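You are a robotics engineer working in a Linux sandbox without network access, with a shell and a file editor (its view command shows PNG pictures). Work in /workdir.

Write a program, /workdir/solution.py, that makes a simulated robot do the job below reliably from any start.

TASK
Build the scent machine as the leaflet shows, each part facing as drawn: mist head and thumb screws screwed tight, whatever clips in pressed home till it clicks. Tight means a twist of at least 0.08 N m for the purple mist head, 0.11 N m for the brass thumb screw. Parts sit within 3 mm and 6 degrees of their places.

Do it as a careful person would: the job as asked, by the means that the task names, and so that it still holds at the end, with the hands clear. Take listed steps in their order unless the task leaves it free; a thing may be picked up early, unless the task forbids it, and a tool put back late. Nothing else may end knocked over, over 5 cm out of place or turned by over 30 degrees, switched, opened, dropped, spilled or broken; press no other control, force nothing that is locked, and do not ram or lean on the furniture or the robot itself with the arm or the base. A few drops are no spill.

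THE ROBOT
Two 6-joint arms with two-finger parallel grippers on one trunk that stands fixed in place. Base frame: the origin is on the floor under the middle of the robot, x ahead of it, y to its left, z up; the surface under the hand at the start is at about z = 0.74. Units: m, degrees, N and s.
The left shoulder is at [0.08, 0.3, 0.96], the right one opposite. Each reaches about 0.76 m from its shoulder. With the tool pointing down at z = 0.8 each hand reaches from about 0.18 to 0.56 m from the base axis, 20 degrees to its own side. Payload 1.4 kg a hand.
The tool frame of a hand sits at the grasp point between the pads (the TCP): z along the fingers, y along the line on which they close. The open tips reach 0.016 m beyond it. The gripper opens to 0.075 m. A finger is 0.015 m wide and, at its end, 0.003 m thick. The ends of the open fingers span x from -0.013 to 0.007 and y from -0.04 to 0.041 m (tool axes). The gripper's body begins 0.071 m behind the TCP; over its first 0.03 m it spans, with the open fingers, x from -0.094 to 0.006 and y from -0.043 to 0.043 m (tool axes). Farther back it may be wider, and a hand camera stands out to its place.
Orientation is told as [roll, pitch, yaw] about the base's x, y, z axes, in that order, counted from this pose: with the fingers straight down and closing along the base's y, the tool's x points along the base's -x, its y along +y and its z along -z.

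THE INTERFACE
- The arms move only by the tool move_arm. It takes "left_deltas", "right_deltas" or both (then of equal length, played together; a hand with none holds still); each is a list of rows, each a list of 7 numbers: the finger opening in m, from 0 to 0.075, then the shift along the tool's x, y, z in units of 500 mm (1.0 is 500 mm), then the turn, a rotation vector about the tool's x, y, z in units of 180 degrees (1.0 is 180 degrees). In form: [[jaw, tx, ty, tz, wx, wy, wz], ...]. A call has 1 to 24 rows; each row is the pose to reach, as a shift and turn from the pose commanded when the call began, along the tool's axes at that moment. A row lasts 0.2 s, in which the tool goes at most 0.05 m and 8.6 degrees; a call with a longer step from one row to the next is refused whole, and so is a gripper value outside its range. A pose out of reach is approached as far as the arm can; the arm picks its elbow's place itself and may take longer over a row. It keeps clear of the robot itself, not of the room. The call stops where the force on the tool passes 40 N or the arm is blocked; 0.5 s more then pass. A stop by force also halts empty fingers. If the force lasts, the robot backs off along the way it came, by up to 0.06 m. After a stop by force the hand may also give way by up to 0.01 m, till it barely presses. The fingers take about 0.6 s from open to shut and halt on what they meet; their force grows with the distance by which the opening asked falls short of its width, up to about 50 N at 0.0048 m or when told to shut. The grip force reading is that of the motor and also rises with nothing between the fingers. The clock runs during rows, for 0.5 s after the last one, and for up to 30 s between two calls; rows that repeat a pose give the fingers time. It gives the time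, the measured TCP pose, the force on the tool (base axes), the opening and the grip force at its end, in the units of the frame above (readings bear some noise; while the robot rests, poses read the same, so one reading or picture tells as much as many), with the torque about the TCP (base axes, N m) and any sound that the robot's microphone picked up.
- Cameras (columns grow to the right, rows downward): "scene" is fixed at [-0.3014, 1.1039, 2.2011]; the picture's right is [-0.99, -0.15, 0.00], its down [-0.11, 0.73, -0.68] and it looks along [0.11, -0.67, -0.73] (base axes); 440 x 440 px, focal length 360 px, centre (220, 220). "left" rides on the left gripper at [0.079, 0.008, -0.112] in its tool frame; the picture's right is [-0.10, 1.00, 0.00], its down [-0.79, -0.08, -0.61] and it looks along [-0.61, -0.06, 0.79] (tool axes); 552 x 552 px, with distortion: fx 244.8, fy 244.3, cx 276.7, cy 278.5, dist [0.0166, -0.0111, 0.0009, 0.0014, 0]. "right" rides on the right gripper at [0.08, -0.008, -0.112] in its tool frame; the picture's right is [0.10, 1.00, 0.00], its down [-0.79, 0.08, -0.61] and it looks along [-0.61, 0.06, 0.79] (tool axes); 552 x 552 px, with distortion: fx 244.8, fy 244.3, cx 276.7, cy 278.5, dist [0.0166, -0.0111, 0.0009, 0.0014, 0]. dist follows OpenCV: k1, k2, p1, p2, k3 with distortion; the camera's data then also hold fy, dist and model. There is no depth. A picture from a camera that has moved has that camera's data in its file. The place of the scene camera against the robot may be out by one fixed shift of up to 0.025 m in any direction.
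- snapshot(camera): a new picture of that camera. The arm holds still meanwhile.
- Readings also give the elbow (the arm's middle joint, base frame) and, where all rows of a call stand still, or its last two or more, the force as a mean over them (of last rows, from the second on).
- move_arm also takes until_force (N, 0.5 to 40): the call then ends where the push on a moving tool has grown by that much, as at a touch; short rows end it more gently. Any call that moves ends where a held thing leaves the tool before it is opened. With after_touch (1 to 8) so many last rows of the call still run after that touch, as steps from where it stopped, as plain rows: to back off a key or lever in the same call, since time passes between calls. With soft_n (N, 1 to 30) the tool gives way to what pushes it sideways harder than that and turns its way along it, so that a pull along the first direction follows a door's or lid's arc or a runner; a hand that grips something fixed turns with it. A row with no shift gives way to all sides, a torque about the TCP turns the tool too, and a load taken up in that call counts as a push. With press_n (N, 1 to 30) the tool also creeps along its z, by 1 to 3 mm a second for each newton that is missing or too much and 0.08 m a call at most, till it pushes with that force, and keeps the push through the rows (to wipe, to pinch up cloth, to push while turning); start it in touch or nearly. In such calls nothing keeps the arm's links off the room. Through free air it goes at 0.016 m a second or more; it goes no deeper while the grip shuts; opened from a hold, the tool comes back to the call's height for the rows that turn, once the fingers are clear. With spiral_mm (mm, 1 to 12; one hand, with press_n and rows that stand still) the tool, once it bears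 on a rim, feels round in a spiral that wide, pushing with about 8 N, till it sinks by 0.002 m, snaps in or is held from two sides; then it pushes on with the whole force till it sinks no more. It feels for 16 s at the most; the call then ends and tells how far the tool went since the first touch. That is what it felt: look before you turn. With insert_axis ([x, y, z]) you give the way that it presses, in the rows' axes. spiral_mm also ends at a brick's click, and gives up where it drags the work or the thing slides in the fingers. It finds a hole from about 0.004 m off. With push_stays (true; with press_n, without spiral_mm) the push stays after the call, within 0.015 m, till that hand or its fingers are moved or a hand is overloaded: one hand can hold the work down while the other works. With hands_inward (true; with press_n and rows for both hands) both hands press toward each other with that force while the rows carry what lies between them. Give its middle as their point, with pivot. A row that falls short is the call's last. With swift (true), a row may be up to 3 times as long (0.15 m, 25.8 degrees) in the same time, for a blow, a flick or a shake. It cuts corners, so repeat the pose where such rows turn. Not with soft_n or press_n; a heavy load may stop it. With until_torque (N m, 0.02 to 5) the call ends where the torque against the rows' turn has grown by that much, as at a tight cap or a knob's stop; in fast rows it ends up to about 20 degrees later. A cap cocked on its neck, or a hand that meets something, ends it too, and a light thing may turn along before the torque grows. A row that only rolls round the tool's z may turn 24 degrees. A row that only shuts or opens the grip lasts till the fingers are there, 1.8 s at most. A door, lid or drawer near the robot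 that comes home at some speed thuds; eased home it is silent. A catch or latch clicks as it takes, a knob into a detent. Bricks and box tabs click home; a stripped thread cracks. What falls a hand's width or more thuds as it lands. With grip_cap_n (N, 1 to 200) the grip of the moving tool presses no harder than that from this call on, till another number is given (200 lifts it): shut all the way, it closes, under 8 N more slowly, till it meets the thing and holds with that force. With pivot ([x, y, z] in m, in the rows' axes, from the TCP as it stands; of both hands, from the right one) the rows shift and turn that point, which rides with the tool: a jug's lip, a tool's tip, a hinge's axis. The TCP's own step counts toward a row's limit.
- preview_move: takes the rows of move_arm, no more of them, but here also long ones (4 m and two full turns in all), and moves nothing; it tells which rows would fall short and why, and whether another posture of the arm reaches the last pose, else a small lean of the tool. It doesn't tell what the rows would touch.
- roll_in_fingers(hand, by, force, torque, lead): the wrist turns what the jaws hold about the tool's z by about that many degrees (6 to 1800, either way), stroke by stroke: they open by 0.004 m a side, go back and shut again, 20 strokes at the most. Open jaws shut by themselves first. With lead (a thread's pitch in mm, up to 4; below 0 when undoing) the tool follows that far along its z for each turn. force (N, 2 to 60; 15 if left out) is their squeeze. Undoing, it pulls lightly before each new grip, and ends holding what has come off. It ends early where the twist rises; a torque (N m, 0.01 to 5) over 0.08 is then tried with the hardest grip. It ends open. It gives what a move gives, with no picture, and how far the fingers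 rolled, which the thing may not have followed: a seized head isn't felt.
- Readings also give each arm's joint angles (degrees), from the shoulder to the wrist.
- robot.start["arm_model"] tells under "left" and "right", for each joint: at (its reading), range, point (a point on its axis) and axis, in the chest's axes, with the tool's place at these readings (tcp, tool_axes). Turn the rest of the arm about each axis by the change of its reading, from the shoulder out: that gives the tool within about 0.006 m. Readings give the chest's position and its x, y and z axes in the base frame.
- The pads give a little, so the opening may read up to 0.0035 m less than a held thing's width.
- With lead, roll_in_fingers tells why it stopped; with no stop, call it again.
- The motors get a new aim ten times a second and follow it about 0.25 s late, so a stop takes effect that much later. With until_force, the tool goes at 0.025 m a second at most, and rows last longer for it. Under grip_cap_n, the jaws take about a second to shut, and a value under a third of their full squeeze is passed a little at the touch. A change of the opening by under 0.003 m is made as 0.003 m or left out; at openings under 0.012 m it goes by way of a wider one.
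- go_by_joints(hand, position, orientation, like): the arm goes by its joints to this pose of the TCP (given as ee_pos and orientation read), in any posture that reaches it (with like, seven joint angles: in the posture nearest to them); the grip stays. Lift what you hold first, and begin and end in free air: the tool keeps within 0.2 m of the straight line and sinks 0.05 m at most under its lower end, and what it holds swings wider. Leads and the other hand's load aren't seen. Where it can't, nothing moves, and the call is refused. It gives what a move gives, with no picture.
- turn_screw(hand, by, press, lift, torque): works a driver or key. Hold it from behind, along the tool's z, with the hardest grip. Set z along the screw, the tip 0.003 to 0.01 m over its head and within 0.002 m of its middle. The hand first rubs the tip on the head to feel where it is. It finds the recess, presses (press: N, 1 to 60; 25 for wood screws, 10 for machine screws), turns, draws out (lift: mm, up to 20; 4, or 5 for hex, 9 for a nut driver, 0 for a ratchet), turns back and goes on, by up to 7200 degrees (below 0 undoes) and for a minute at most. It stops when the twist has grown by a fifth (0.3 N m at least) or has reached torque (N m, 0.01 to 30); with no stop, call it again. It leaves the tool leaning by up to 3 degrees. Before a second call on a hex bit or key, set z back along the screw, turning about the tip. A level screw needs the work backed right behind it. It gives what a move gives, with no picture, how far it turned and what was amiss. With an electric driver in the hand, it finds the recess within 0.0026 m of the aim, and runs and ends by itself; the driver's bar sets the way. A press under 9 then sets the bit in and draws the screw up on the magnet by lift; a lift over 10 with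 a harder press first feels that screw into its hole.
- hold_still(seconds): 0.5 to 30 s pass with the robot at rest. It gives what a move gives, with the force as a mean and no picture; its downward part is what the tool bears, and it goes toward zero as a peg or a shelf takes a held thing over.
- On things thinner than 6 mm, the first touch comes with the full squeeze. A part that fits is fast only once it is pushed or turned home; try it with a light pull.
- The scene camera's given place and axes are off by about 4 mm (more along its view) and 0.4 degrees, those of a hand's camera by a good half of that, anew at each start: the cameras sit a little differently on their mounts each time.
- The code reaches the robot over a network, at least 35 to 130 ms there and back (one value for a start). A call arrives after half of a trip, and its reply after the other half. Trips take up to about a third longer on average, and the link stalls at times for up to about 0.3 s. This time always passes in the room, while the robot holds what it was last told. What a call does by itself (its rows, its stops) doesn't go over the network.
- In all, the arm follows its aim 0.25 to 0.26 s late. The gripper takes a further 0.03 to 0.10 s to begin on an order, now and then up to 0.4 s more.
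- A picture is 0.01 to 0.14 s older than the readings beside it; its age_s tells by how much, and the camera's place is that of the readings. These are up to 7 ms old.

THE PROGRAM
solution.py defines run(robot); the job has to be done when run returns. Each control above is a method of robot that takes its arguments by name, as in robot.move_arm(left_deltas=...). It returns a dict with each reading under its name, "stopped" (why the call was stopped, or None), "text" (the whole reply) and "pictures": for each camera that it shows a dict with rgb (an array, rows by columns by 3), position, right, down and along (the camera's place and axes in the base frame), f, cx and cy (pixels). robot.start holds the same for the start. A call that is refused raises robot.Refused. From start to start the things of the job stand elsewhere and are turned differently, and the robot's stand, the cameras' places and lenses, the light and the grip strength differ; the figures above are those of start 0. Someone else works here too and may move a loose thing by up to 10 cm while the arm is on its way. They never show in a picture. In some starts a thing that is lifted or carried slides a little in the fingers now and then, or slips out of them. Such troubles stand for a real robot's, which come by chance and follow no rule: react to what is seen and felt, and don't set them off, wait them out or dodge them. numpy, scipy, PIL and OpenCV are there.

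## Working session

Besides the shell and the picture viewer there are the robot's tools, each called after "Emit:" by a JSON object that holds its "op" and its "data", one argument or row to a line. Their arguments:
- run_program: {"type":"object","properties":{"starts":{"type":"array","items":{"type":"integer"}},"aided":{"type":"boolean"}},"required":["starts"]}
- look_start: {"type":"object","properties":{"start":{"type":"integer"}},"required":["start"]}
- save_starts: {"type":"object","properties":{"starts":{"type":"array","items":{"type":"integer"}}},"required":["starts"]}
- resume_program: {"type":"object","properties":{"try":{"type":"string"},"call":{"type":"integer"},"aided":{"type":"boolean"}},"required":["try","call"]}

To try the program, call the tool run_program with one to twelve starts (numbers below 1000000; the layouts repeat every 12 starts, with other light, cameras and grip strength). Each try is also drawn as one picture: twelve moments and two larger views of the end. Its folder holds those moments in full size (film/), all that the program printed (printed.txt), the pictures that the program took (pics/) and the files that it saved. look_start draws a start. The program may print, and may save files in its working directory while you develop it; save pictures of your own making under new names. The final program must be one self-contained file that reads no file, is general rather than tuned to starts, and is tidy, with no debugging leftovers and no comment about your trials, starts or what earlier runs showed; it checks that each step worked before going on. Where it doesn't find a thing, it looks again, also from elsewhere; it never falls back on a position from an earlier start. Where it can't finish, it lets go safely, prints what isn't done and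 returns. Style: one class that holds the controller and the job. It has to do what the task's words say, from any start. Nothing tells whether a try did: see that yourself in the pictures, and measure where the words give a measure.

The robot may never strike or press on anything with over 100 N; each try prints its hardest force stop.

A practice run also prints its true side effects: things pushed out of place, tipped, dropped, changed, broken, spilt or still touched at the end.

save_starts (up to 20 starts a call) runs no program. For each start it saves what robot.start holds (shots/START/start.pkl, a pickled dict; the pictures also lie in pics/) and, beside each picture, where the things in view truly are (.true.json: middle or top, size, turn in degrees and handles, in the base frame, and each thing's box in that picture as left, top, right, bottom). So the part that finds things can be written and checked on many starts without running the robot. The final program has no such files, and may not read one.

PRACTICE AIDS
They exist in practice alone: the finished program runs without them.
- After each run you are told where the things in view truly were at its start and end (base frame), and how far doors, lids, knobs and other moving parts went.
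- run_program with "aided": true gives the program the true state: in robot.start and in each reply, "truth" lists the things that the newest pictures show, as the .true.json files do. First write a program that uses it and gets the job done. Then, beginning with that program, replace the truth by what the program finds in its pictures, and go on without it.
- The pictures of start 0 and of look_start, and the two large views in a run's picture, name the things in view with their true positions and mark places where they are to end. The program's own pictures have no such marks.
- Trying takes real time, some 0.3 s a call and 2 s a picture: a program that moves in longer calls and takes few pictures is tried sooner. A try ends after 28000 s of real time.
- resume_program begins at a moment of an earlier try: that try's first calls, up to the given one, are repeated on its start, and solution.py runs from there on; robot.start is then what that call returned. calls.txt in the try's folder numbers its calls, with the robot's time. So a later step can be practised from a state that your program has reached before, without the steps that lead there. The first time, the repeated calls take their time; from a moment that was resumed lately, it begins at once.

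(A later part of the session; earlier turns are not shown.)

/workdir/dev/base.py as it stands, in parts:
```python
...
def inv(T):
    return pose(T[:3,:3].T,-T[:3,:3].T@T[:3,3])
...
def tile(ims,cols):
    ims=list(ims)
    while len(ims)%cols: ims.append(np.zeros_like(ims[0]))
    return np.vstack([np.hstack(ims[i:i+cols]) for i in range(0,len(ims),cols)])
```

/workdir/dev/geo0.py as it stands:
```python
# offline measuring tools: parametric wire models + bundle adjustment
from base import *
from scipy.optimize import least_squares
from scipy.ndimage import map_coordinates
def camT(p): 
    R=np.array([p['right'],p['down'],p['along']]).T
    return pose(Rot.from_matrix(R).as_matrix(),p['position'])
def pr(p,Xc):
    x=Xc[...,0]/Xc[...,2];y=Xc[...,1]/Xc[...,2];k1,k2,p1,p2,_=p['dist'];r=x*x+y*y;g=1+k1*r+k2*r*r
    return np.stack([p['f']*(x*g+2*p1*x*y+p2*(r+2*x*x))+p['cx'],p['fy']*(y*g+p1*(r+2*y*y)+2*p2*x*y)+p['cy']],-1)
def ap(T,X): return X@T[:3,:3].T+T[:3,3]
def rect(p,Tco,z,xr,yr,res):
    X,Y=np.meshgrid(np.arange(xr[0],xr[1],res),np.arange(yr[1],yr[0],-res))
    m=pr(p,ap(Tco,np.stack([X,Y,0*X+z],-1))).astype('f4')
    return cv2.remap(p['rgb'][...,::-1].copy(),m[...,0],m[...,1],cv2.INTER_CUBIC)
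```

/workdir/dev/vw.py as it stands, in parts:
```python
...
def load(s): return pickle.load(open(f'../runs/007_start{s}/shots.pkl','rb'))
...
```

```bash
cd /workdir; rm -f dev/ch0.pkl dev/ch1.pkl; cat dev/vw.py dev/leaf.py dev/show_truth.py dev/calib0.py dev/fitch.py; cat solution.py; ls runs/007_start0 pics; python3 dev/show_truth.py 0; df -h /workdir | tail -1
```

```text
from base import *
import sys
def load(s): return pickle.load(open(f'../runs/007_start{s}/shots.pkl','rb'))
if __name__=='__main__':
  ims=[];D={}
  for a in sys.argv[1:]:
    s,n=a.split(':');A=D.setdefault(s,None) or load(s);D[s]=A
    r=[zoom(p,p['tag'][1],.15 if n=='cover' else .075 if n=='strap' else .04,260) for p in A if n in p['tag'][0]][:6]
    ims+=r+[np.zeros((260,260,3),'u1')]*(6-len(r))
  cv2.imwrite('../pics/m.png',tile(ims,6))
from base import *
import sys
S=pickle.load(open(sys.argv[1]+'/shots.pkl','rb'))
L=[t for t in S[0]['truth'] if 'leaflet' in t['name']][0]
C=np.array(L['centre']); a=np.radians(L['yaw']+90)
ey=np.array([-np.sin(a),np.cos(a),0]); f=np.array([np.cos(a),np.sin(a),0])
t=np.radians(28);up=f*np.sin(t)+np.array([0,0,np.cos(t)])
def proj(p,X):
    Rc=np.array([p['right'],p['down'],p['along']]);K=np.array([[p['f'],0,p['cx']],[0,p['fy'],p['cy']],[0,0,1]])
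    return cv2.projectPoints(((X-p['position'])@Rc.T).reshape(-1,3),np.zeros(3),np.zeros(3),K,np.array(p['dist']))[0].reshape(X.shape[:-1]+(2,))
out=[];k=1
for v,us in ((0.075,(0.12,0.04,-0.04,-0.12)),(-0.005,(-0.12,-0.04,0.04,0.12)),(-0.085,(0.12,0.04,-0.04,-0.12))):
    row={}
    for u in us:
        uu,vv=np.meshgrid(u*1.25+np.linspace(0.07,-0.07,480),v+np.linspace(0.06,-0.07,446))
        m=proj(S[k],C+uu[...,None]*ey+vv[...,None]*up).astype('f4')
        row[-u]=cv2.remap(S[k]['rgb'][...,::-1].copy(),m[...,0],m[...,1],cv2.INTER_CUBIC);k+=1
    out.append(np.hstack([row[x] for x in sorted(row)]))
cv2.imwrite(sys.argv[2],np.vstack(out))
import json,sys,pickle
for s in sys.argv[1:]:
    print('--- start',s)
    seen={}
    for c in ['left','right','scene']:
        d=json.load(open(f'shots/{s}/pics/000_{c}.true.json'))
        for t in d['things']:
            seen[(t['name'],tuple(t['centre']))]=t
    for k,t in sorted(seen.items()):
        print('%-24s'%t['name'],t['centre'],t['size'],t['yaw'],t['tilt'],t['foot_top_z'],{k:v for k,v in t.items() if k not in('name','centre','size','yaw','tilt','foot_top_z','box')})
from fitch import *
par,obs=pickle.load(open('ch2.pkl','rb'))
def grav(h,q):
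    T,P,A=chain(h,q);ms=[(1.4,(P[1]+P[2])/2,2),(1.0,(P[2]+P[3])/2,3),(.45,P[4],4),(1.0,(T@[-.044,0,-.1,1])[:3],6)]
    return np.array([sum(A[j]@np.cross(c-P[j],[0,0,-9.81*m]) for m,c,k in ms if j<k) for j in range(6)])
def tau(p):
    T,P,A=chain(p['hand'],p['q']);return np.array([A[j]@np.cross(T[:3,3]-P[j],p['force']) for j in range(6)])
for run,h in(('006_start0','right'),('006_start8','left'),('006_start8','right')):
  O=[o for o in obs if o[0]['run']==run and o[0]['hand']==h]
  for mode in(0,1):
    Ttc=inv(O[0][0]['T'])@camT(O[0][0])
    def f(x,full=False):
        Tw=O[0][0]['Tw']@pose(rz(x[2]),[x[0]*1e-3,x[1]*1e-3,.001]);r=[]
        for p,T,m in O:
            q=ik(h,p['T'])[0];q=q+np.radians(x[3:9]+mode*x[15:21]*grav(h,q))
            E=inv(fk(h,q)@Ttc@pose(rv(np.radians(x[12:15])),x[9:12]*1e-3))@Tw@inv(T)
            Et=Ttc@E@inv(Ttc)
            r.append(np.r_[Et[:3,3]*1e3,np.degrees(logR(Et[:3,:3]))])
        if full:return np.array(r)
        return np.r_[(np.array(r)/[.6,.6,.6,.2,.2,.2]).ravel(),x[:3]/.4,x[3:9]/2,x[9:12]/1.5,x[12:15]/.25,x[15:21]/[.1,.1,.1,.5,.5,.5]]
    x=least_squares(f,np.zeros(21)).x;print(run,h,x.round(2));print('  rms',f(x,1).std(0).round(2),'max',abs(f(x,1)).max(0).round(2))
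from eng import *
def build(q):
    g=type('o',(),q);z=g.zd
    P=[box([0,0,g.zf/2],[g.fx,g.fy,g.zf]),box([g.dx0,g.dy0,(z+g.zf)/2],[g.dx,g.dy,z-g.zf]),
       top(box([g.bx,g.by,z-1],[g.bw,g.bw,2])),top(cyl(g.px,g.py,z-2,z,g.pd)),top(box([g.ax,g.ay,z-1],[g.al,g.aw,2])),
       top(box([g.lx,g.ly,z-1],[g.ll,g.lw,2])),top(box([g.cx,g.cy,z-1],[g.cl,g.cw,2]))]
    if g.full:
      P+=[cyl(g.s1x,g.s1y,z,g.sz,g.sd),top(cyl(g.s1x,g.s1y,z,g.sz,g.sh)),cyl(g.s2x,g.s2y,z,g.sz,g.sd),top(cyl(g.s2x,g.s2y,z,g.sz,g.sh)),
        cyl(g.tx,g.ty,z,g.tz,g.td),cyl(g.tx,g.ty,g.tz,g.tz2,g.td2),cyl(g.ux,g.uy,z,g.uz,g.ud),cyl(g.ux,g.uy,g.uz,g.uz2,g.ud2),
        box([g.w1,g.wy,(z+g.wz)/2],[g.wt,g.wl,g.wz-z]),box([g.w2,g.wy,(z+g.wz)/2],[g.wt,g.wl,g.wz-z])]
      for s in(-1,1):
        P+=[cyl(g.kx,g.wy+s*g.ky,z,g.kz,g.kd),cyl(g.kx,g.wy+s*g.ky,g.kz,g.kz2,g.kd2)]
        for k in(-1,0,1):P.append(box([g.mx+s*g.mo,g.wy+k*g.mp,(z+g.mz)/2],[g.ml,g.mw,g.mz-z]))
        for k in(-1,1):P.append(box([g.mx+s*g.mo,g.wy+k*g.ey,(z+g.mz)/2],[g.ml,g.ew,g.mz-z]))
    return P
par=dict(full=0,zf=4,fx=230,fy=135,zd=16,dx0=0,dy0=0,dx=220,dy=122,bx=68.5,by=25,bw=37,px=-12,py=17,pd=28,ax=-7,ay=-22,al=41,aw=13,lx=-7,ly=-45,ll=41,lw=9,cx=67,cy=-20,cl=51,cw=3)
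if __name__=='__main__':
  obs=[];S=Shape(build(par))
  for run in('006_start0','006_start8'):
    A=pickle.load(open(f'../runs/{run}/shots.pkl','rb'))
    ch=[t for t in A[0]['truth'] if 'chassis' in t['name']][0];Tw=pose(rz(ch['yaw']),ch['centre'][:2]+[.74])
    for h in SIDE:
      B=[p for p in A if p['hand']==h]
      if run=='006_start0' and h=='left':continue
      mask=gripmask(B)
      for p in B:
        T0=inv(camT(p))@Tw;T=coarse(p,S,T0,mask);T,sc=refine(p,S,T,mask=mask);p['Tw']=Tw;p['run']=run
        print(run,h,'%.2f'%sc,np.degrees(logR((Tw@inv(T)@inv(camT(p)))[:3,:3])).round(1),((Tw@inv(T))[:3,3]-p['position']).round(3),np.degrees(p['q']).round())
        if sc>.2:obs.append([p,T,mask])
  bundle(build,par,[k for k in par if k not in('full','fx','zd','dx0','dy0')],obs)
  pickle.dump((par,obs),open('ch0.pkl','wb'))
  S=Shape(build(par));cv2.imwrite('../pics/m.png',tile([overlay(p,[(S,T)],T[:3,3],.13,520,m) for p,T,m in obs[1::6][:6]],3))
import sys; sys.path.insert(0,'/workdir/dev')
from base import *
def run(robot):
    b=Bot(robot);log=open('log.txt','w');h='right';rng=np.random.default_rng(0)
    for T in (pose(rz(20)@DOWN,[.42,-.15,.88]),pose(rz(60)@ry(-15)@DOWN,[.45,-.0,.88])):
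      b.joints(h,T)
      b.r=robot.go_by_joints(hand=h,position=list(T[:3,3]),orientation=list(R2ori(T[:3,:3])))
      cmd=[T.copy()]
      def go(Ts,**kw):
        b.r=robot.move_arm(right_deltas=b.rows(h,Ts,cmd[0]),**kw);cmd[0]=Ts[-1]
        return np.r_[(b.T(h)-Ts[-1])[:3,3]*1e3,np.degrees(logR(b.T(h)[:3,:3]@Ts[-1][:3,:3].T))]
      def sh(d): return pose(p=np.array(d)*1e-3)@T
      def rep(name,E): E=np.array(E);print(name,'mean',E.mean(0).round(2),'sd',E.std(0).round(2),file=log)
      print('hold',[go([T]*4).round(1).tolist() for k in range(4)],file=log)
      for name in('plain','wait','down','slowdown','dither','jdither'):
        E=[]
        for k in range(8):
            d=rng.normal(size=3);d*=15/np.linalg.norm(d);go([sh(d)])
            if name=='plain':E.append(go([T]))
            if name=='wait':E.append(go([T]*12))
            if name=='down':E.append(go([sh([0,0,20]),sh([0,0,20]),sh([0,0,10]),T]))
            if name=='slowdown':E.append(go([sh([0,0,20])]+[sh([0,0,z]) for z in np.linspace(20,0,16)]))
            if name=='dither':E.append(go([sh(np.array([.6,.5,.7])*a) for a in(10,10,-8,-8,6,6,-5,-5,4,4,-3,-3,2,2,-1,-1,0)]))
            if name=='jdither':
                q=ik(h,T)[0];E.append(go([fk(h,q+np.radians([.6,.8,-.8,1,1,1])*a) for a in(1.2,1.2,-1,-1,.8,.8,-.65,-.65,.5,.5,-.35,-.35,.2,.2,-.1,-.1,0)]))
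        rep(name,E)
pics:
m.png
m2.png

runs/007_start0:
calls.txt
film
film.png
log.txt
pics
printed.txt
shots.pkl
solution.py
--- start 0
air pump                 [0.628, -0.402, 0.771] [0.027, 0.027, 0.05] -40.0 0 [0.746, 0.796] {}
black fan                [0.524, -0.287, 0.76] [0.04, 0.012, 0.04] 25.0 0 [0.74, 0.78] {}
blue cell                [0.343, 0.3, 0.747] [0.05, 0.014, 0.015] -69.0 99 [0.739, 0.755] {}
blue cell                [0.42, 0.18, 0.753] [0.05, 0.014, 0.015] 40.0 9 [0.745, 0.761] {}
blue cell                [0.428, 0.103, 0.753] [0.05, 0.014, 0.015] 107.0 153 [0.743, 0.763] {}
blue cell                [0.448, 0.268, 0.756] [0.05, 0.014, 0.015] -90.0 0 [0.749, 0.763] {}
brass thumb screw        [0.344, -0.45, 0.752] [0.02, 0.02, 0.024] 67.0 0 [0.74, 0.764] {}
green circuit card       [0.361, -0.555, 0.746] [0.05, 0.011, 0.038] -77.0 95 [0.739, 0.754] {}
orange air bridge        [0.46, -0.416, 0.753] [0.05, 0.014, 0.014] 100.0 0 [0.746, 0.76] {}
purple mist head         [0.592, -0.338, 0.761] [0.03, 0.03, 0.048] -168.0 90 [0.742, 0.781] {}
red cell strap           [0.467, 0.13, 0.751] [0.016, 0.12, 0.01] 0.0 0 [0.746, 0.756] {}
scent machine chassis    [0.51, -0.123, 0.784] [0.23, 0.135, 0.089] 97.0 0 [0.74, 0.829] {}
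square oil bottle        [0.567, -0.437, 0.769] [0.036, 0.036, 0.046] 28.0 0 [0.746, 0.792] {}
white cover              [0.572, 0.185, 0.794] [0.224, 0.129, 0.097] -90.0 0 [0.746, 0.843] {}
white suction tube       [0.493, -0.483, 0.763] [0.014, 0.014, 0.047] -118.0 75 [0.748, 0.778] {}
yellow air filter        [0.412, -0.449, 0.768] [0.04, 0.008, 0.04] -90.0 0 [0.748, 0.788] {}
/dev/vda        252G  2.0G   80G   3% /
```

View /workdir/start0/pics/000_right.png

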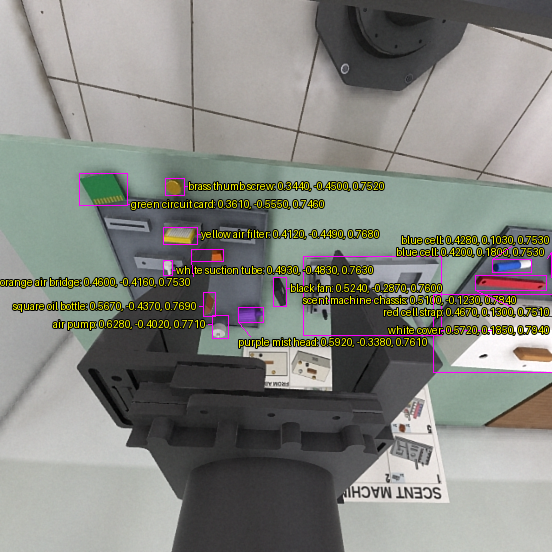

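```bash
cd /workdir/dev; python3 -c "
from vw import *
A=load(0)
print([(i,p['hand'],p['tag'][0] if p['tag'] else '') for i,p in enumerate(A)])
"; ls ../runs/005_start0 ../runs/004_start0; python3 leaf.py ../runs/005_start0 ../pics/leaf.png; python3 -c "
import cv2;a=cv2.imread('../pics/leaf.png');print(a.shape)"
```

```text
[(0, 'left', 'survey'), (1, 'left', 'survey'), (2, 'left', 'survey'), (3, 'left', 'survey'), (4, 'right', 'survey'), (5, 'right', 'survey'), (6, 'right', 'survey'), (7, 'right', 'survey'), (8, 'left', 'white cover'), (9, 'left', 'white cover'), (10, 'left', 'white cover'), (11, 'left', 'white cover'), (12, 'left', 'white cover'), (13, 'left', 'blue cell'), (14, 'left', 'blue cell'), (15, 'left', 'blue cell'), (16, 'left', 'blue cell'), (17, 'left', 'blue cell'), (18, 'left', 'blue cell'), (19, 'left', 'red cell strap'), (20, 'left', 'red cell strap'), (21, 'left', 'silver nozzle'), (22, 'left', 'silver nozzle'), (23, 'left', 'silver nozzle'), (24, 'left', 'silver nozzle'), (25, 'left', 'silver nozzle'), (26, 'left', 'silver nozzle'), (27, 'left', 'black timer wheel'), (28, 'left', 'black timer wheel'), (29, 'left', 'black timer wheel'), (30, 'left', 'black timer wheel'), (31, 'left', 'black timer wheel'), (32, 'left', 'black timer wheel'), (33, 'right', 'black fan'), (34, 'right', 'black fan'), (35, 'right', 'black fan'), (36, 'right', 'yellow air filter'), (37, 'right', 'yellow air filter'), (38, 'right', 'yellow air filter'), (39, 'right', 'yellow air filter'), (40, 'right', 'yellow air filter'), (41, 'right', 'yellow air filter'), (42, 'right', 'air pump'), (43, 'right', 'air pump'), (44, 'right', 'air pump'), (45, 'right', 'air pump'), (46, 'right', 'square oil bottle'), (47, 'right', 'square oil bottle'), (48, 'right', 'square oil bottle'), (49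, 'right', 'square oil bottle'), (50, 'right', 'square oil bottle'), (51, 'right', 'white suction tube'), (52, 'right', 'white suction tube'), (53, 'right', 'white suction tube'), (54, 'right', 'white suction tube'), (55, 'right', 'white suction tube'), (56, 'right', 'white suction tube'), (57, 'right', 'green circuit card'), (58, 'right', 'green circuit card'), (59, 'right', 'green circuit card'), (60, 'right', 'green circuit card'), (61, 'right', 'green circuit card'), (62, 'right', 'green circuit card'), (63, 'right', 'orange air bridge'), (64, 'right', 'orange air bridge'), (65, 'right', 'orange air bridge'), (66, 'right', 'orange air bridge'), (67, 'right', 'orange air bridge'), (68, 'right', 'orange air bridge'), (69, 'right', 'purple mist head'), (70, 'right', 'purple mist head'), (71, 'right', 'purple mist head'), (72, 'right', 'purple mist head'), (73, 'right', 'purple mist head'), (74, 'right', 'purple mist head'), (75, 'right', 'brass thumb screw'), (76, 'right', 'brass thumb screw'), (77, 'right', 'brass thumb screw'), (78, 'right', 'brass thumb screw'), (79, 'right', 'brass thumb screw'), (80, 'right', 'brass thumb screw'), (81, 'right', 'brass thumb screw'), (82, 'right', 'brass thumb screw'), (83, 'right', 'brass thumb screw'), (84, 'right', 'brass thumb screw'), (85, 'right', 'brass thumb screw'), (86, 'left', 'jaw'), (87, 'right', 'jaw'), (88, 'left', 'jaw'), (89, 'right', 'jaw'), (90, 'left', 'jaw'), (91, 'right', 'jaw')]
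../runs/004_start0:
film
film.png
pics
printed.txt
solution.py

../runs/005_start0:
calls.txt
film
film.png
pics
printed.txt
shots.pkl
solution.py
(1338, 1920, 3)
```

View /workdir/pics/leaf.png

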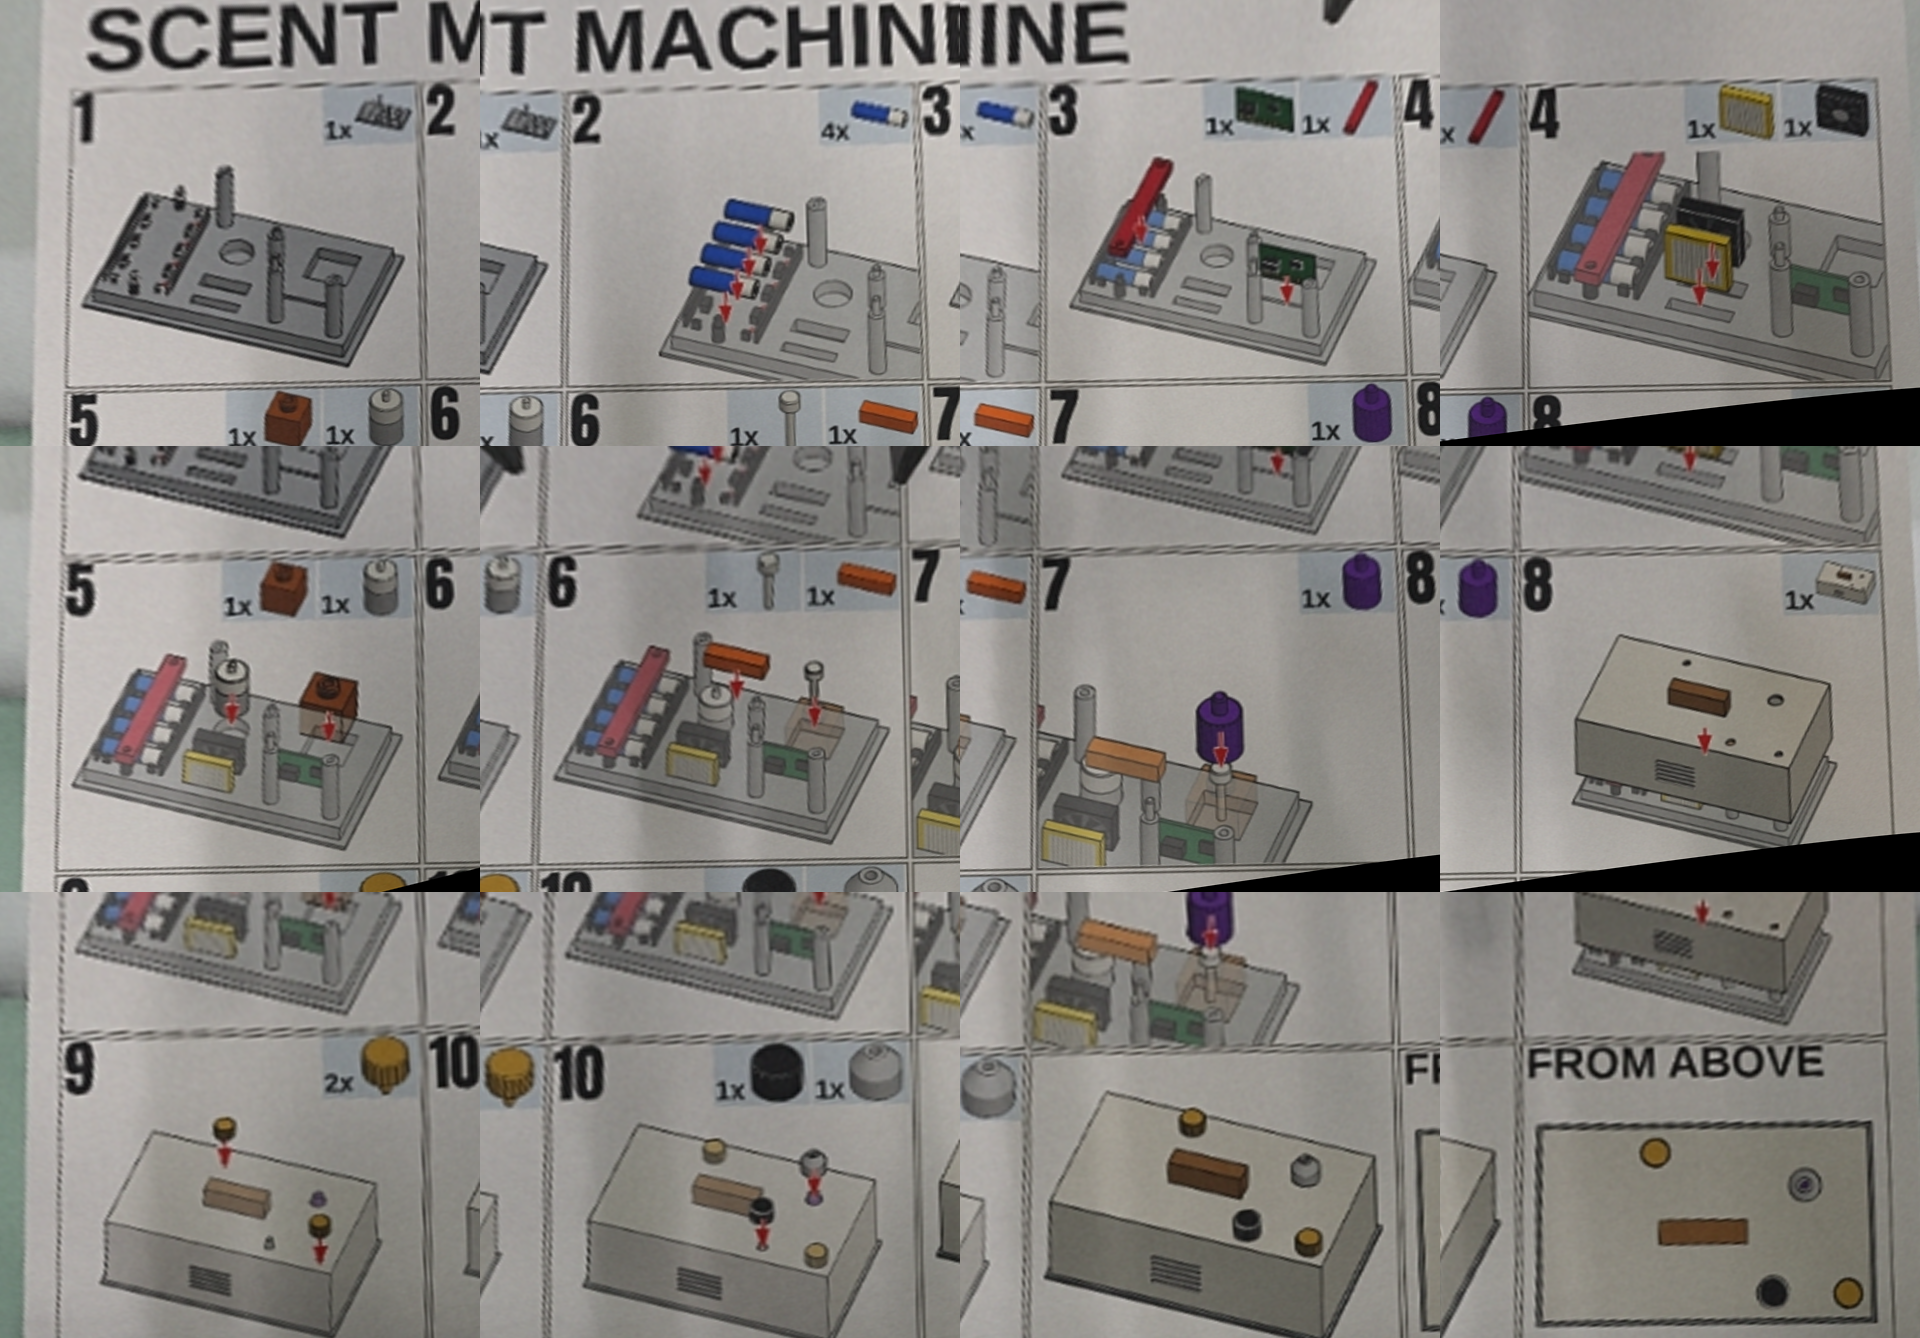

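```bash
cd /workdir/dev; python3 vw.py 0:mist 0:screw 0:nozzle 0:wheel 0:bottle 0:pump
```

```text
(no output)
```

View /workdir/pics/m.png

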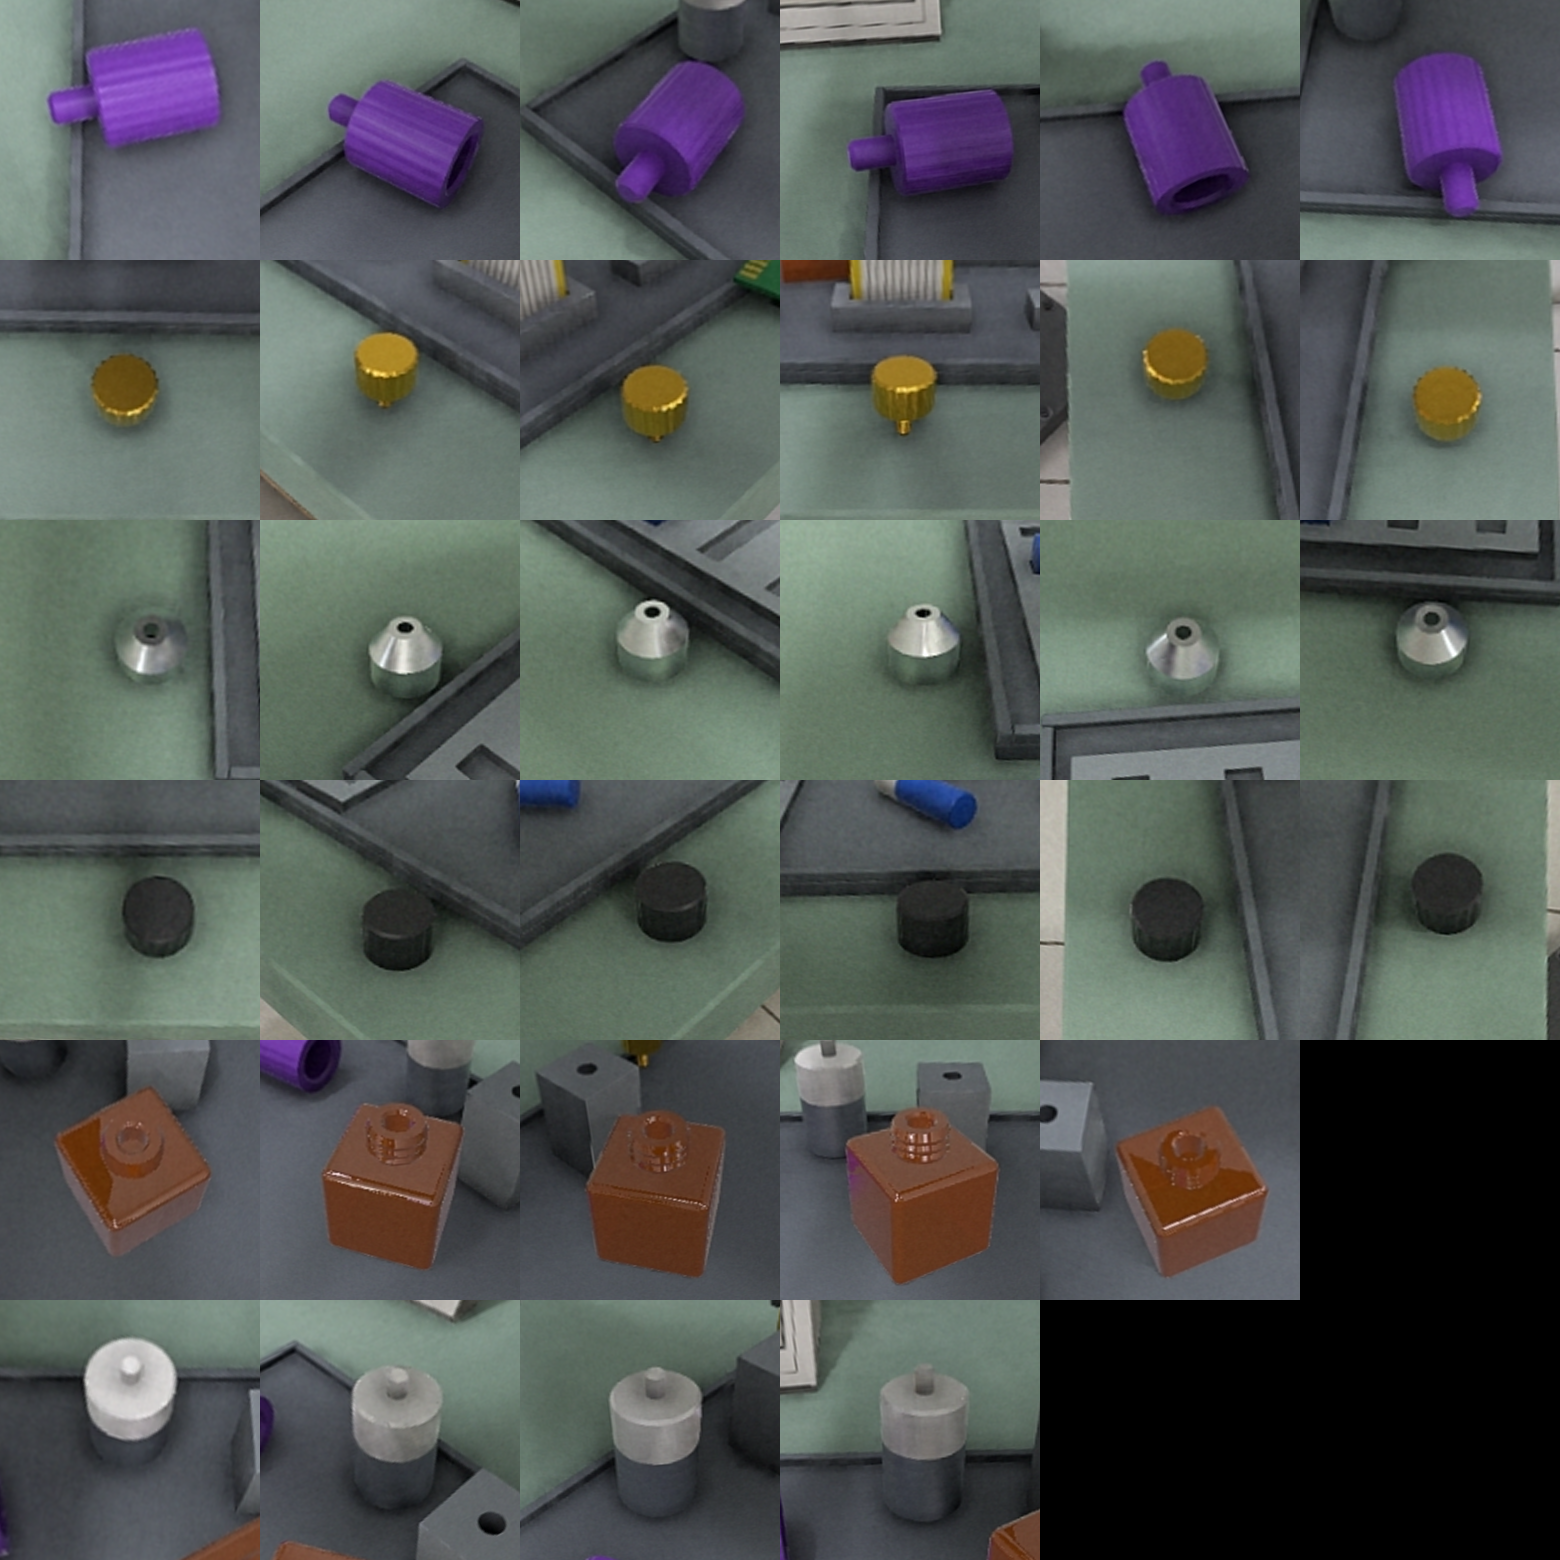

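```bash
cd /workdir/dev; sed -i 's/,260)/,200)/; s/(260,260,3)/(200,200,3)/' vw.py; python3 vw.py 0:cell 3:fan 0:filter 0:tube 0:card 2:bridge 0:cover
```

```text
(no output)
```

View /workdir/pics/m.png

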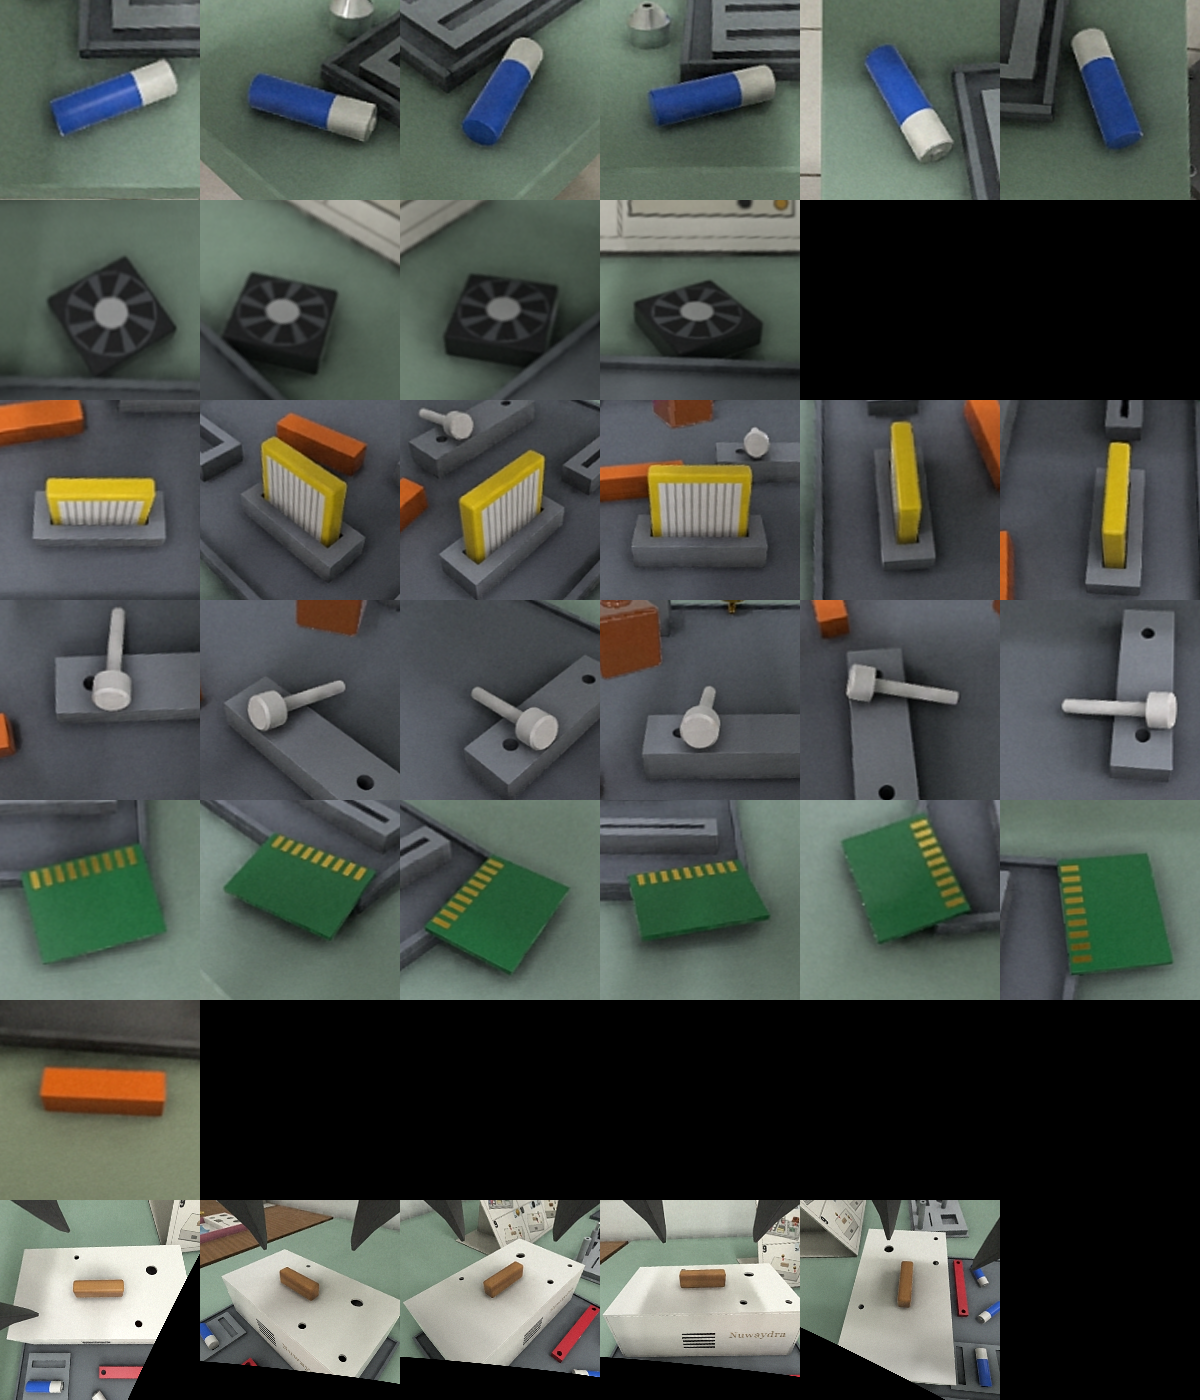

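```bash
cd /workdir/dev; python3 -c "
from vw import *
from geo0 import *
A=load(0);J=[p for p in A if p['tag'][0]=='jaw' and p['hand']=='right']
ims=[]
for p in J:
    im=np.clip((p['rgb'][...,::-1]/255.)**.6*255,0,255).astype('u1');im=cv2.resize(im[220:460,60:470],None,fx=2,fy=2,interpolation=cv2.INTER_CUBIC)
    Tct=inv(camT(p))@p['T'];w=p['w']*1e3;print(w)
    for s in(-1,1):
      for z,x0,t in((16,-7,2.5),(0,-20,4),(-10,-25,4.5),(-20,-32,8),(-30,-41,13),(-40,-54,17),(-50,-75,21)):
        for X,c in(([7,s*w/2,z],(0,0,255)),([7,s*(w/2+t),z],(0,255,255)),([x0,s*w/2,z],(255,0,0))):
            u=(pr(p,ap(Tct,np.array(X)*1e-3))-[60,220]+.5)*2-.5;cv2.circle(im,tuple(int(v) for v in u),2,c,-1)
    ims.append(im)
cv2.imwrite('../pics/m.png',tile(ims,2))
"; cd ..; for s in 0 1 2 3 4 5 6 7 8 9 10 11; do python3 dev/show_truth.py $s | cut -c1-24; done | sort | uniq -c
```

```text
75.1
30.200000000000003
0.0
      1 --- start 0
      1 --- start 1
      1 --- start 10
      1 --- start 11
      1 --- start 2
      1 --- start 3
      1 --- start 4
      1 --- start 5
      1 --- start 6
      1 --- start 7
      1 --- start 8
      1 --- start 9
     12 air pump                
     12 black fan               
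     48 blue cell               
     14 brass thumb screw       
     11 green circuit card      
     12 orange air bridge       
     12 purple mist head        
     12 red cell strap          
     12 scent machine chassis   
      1 silver nozzle           
     12 square oil bottle       
     12 white cover             
     12 white suction tube      
     10 yellow air filter       
```

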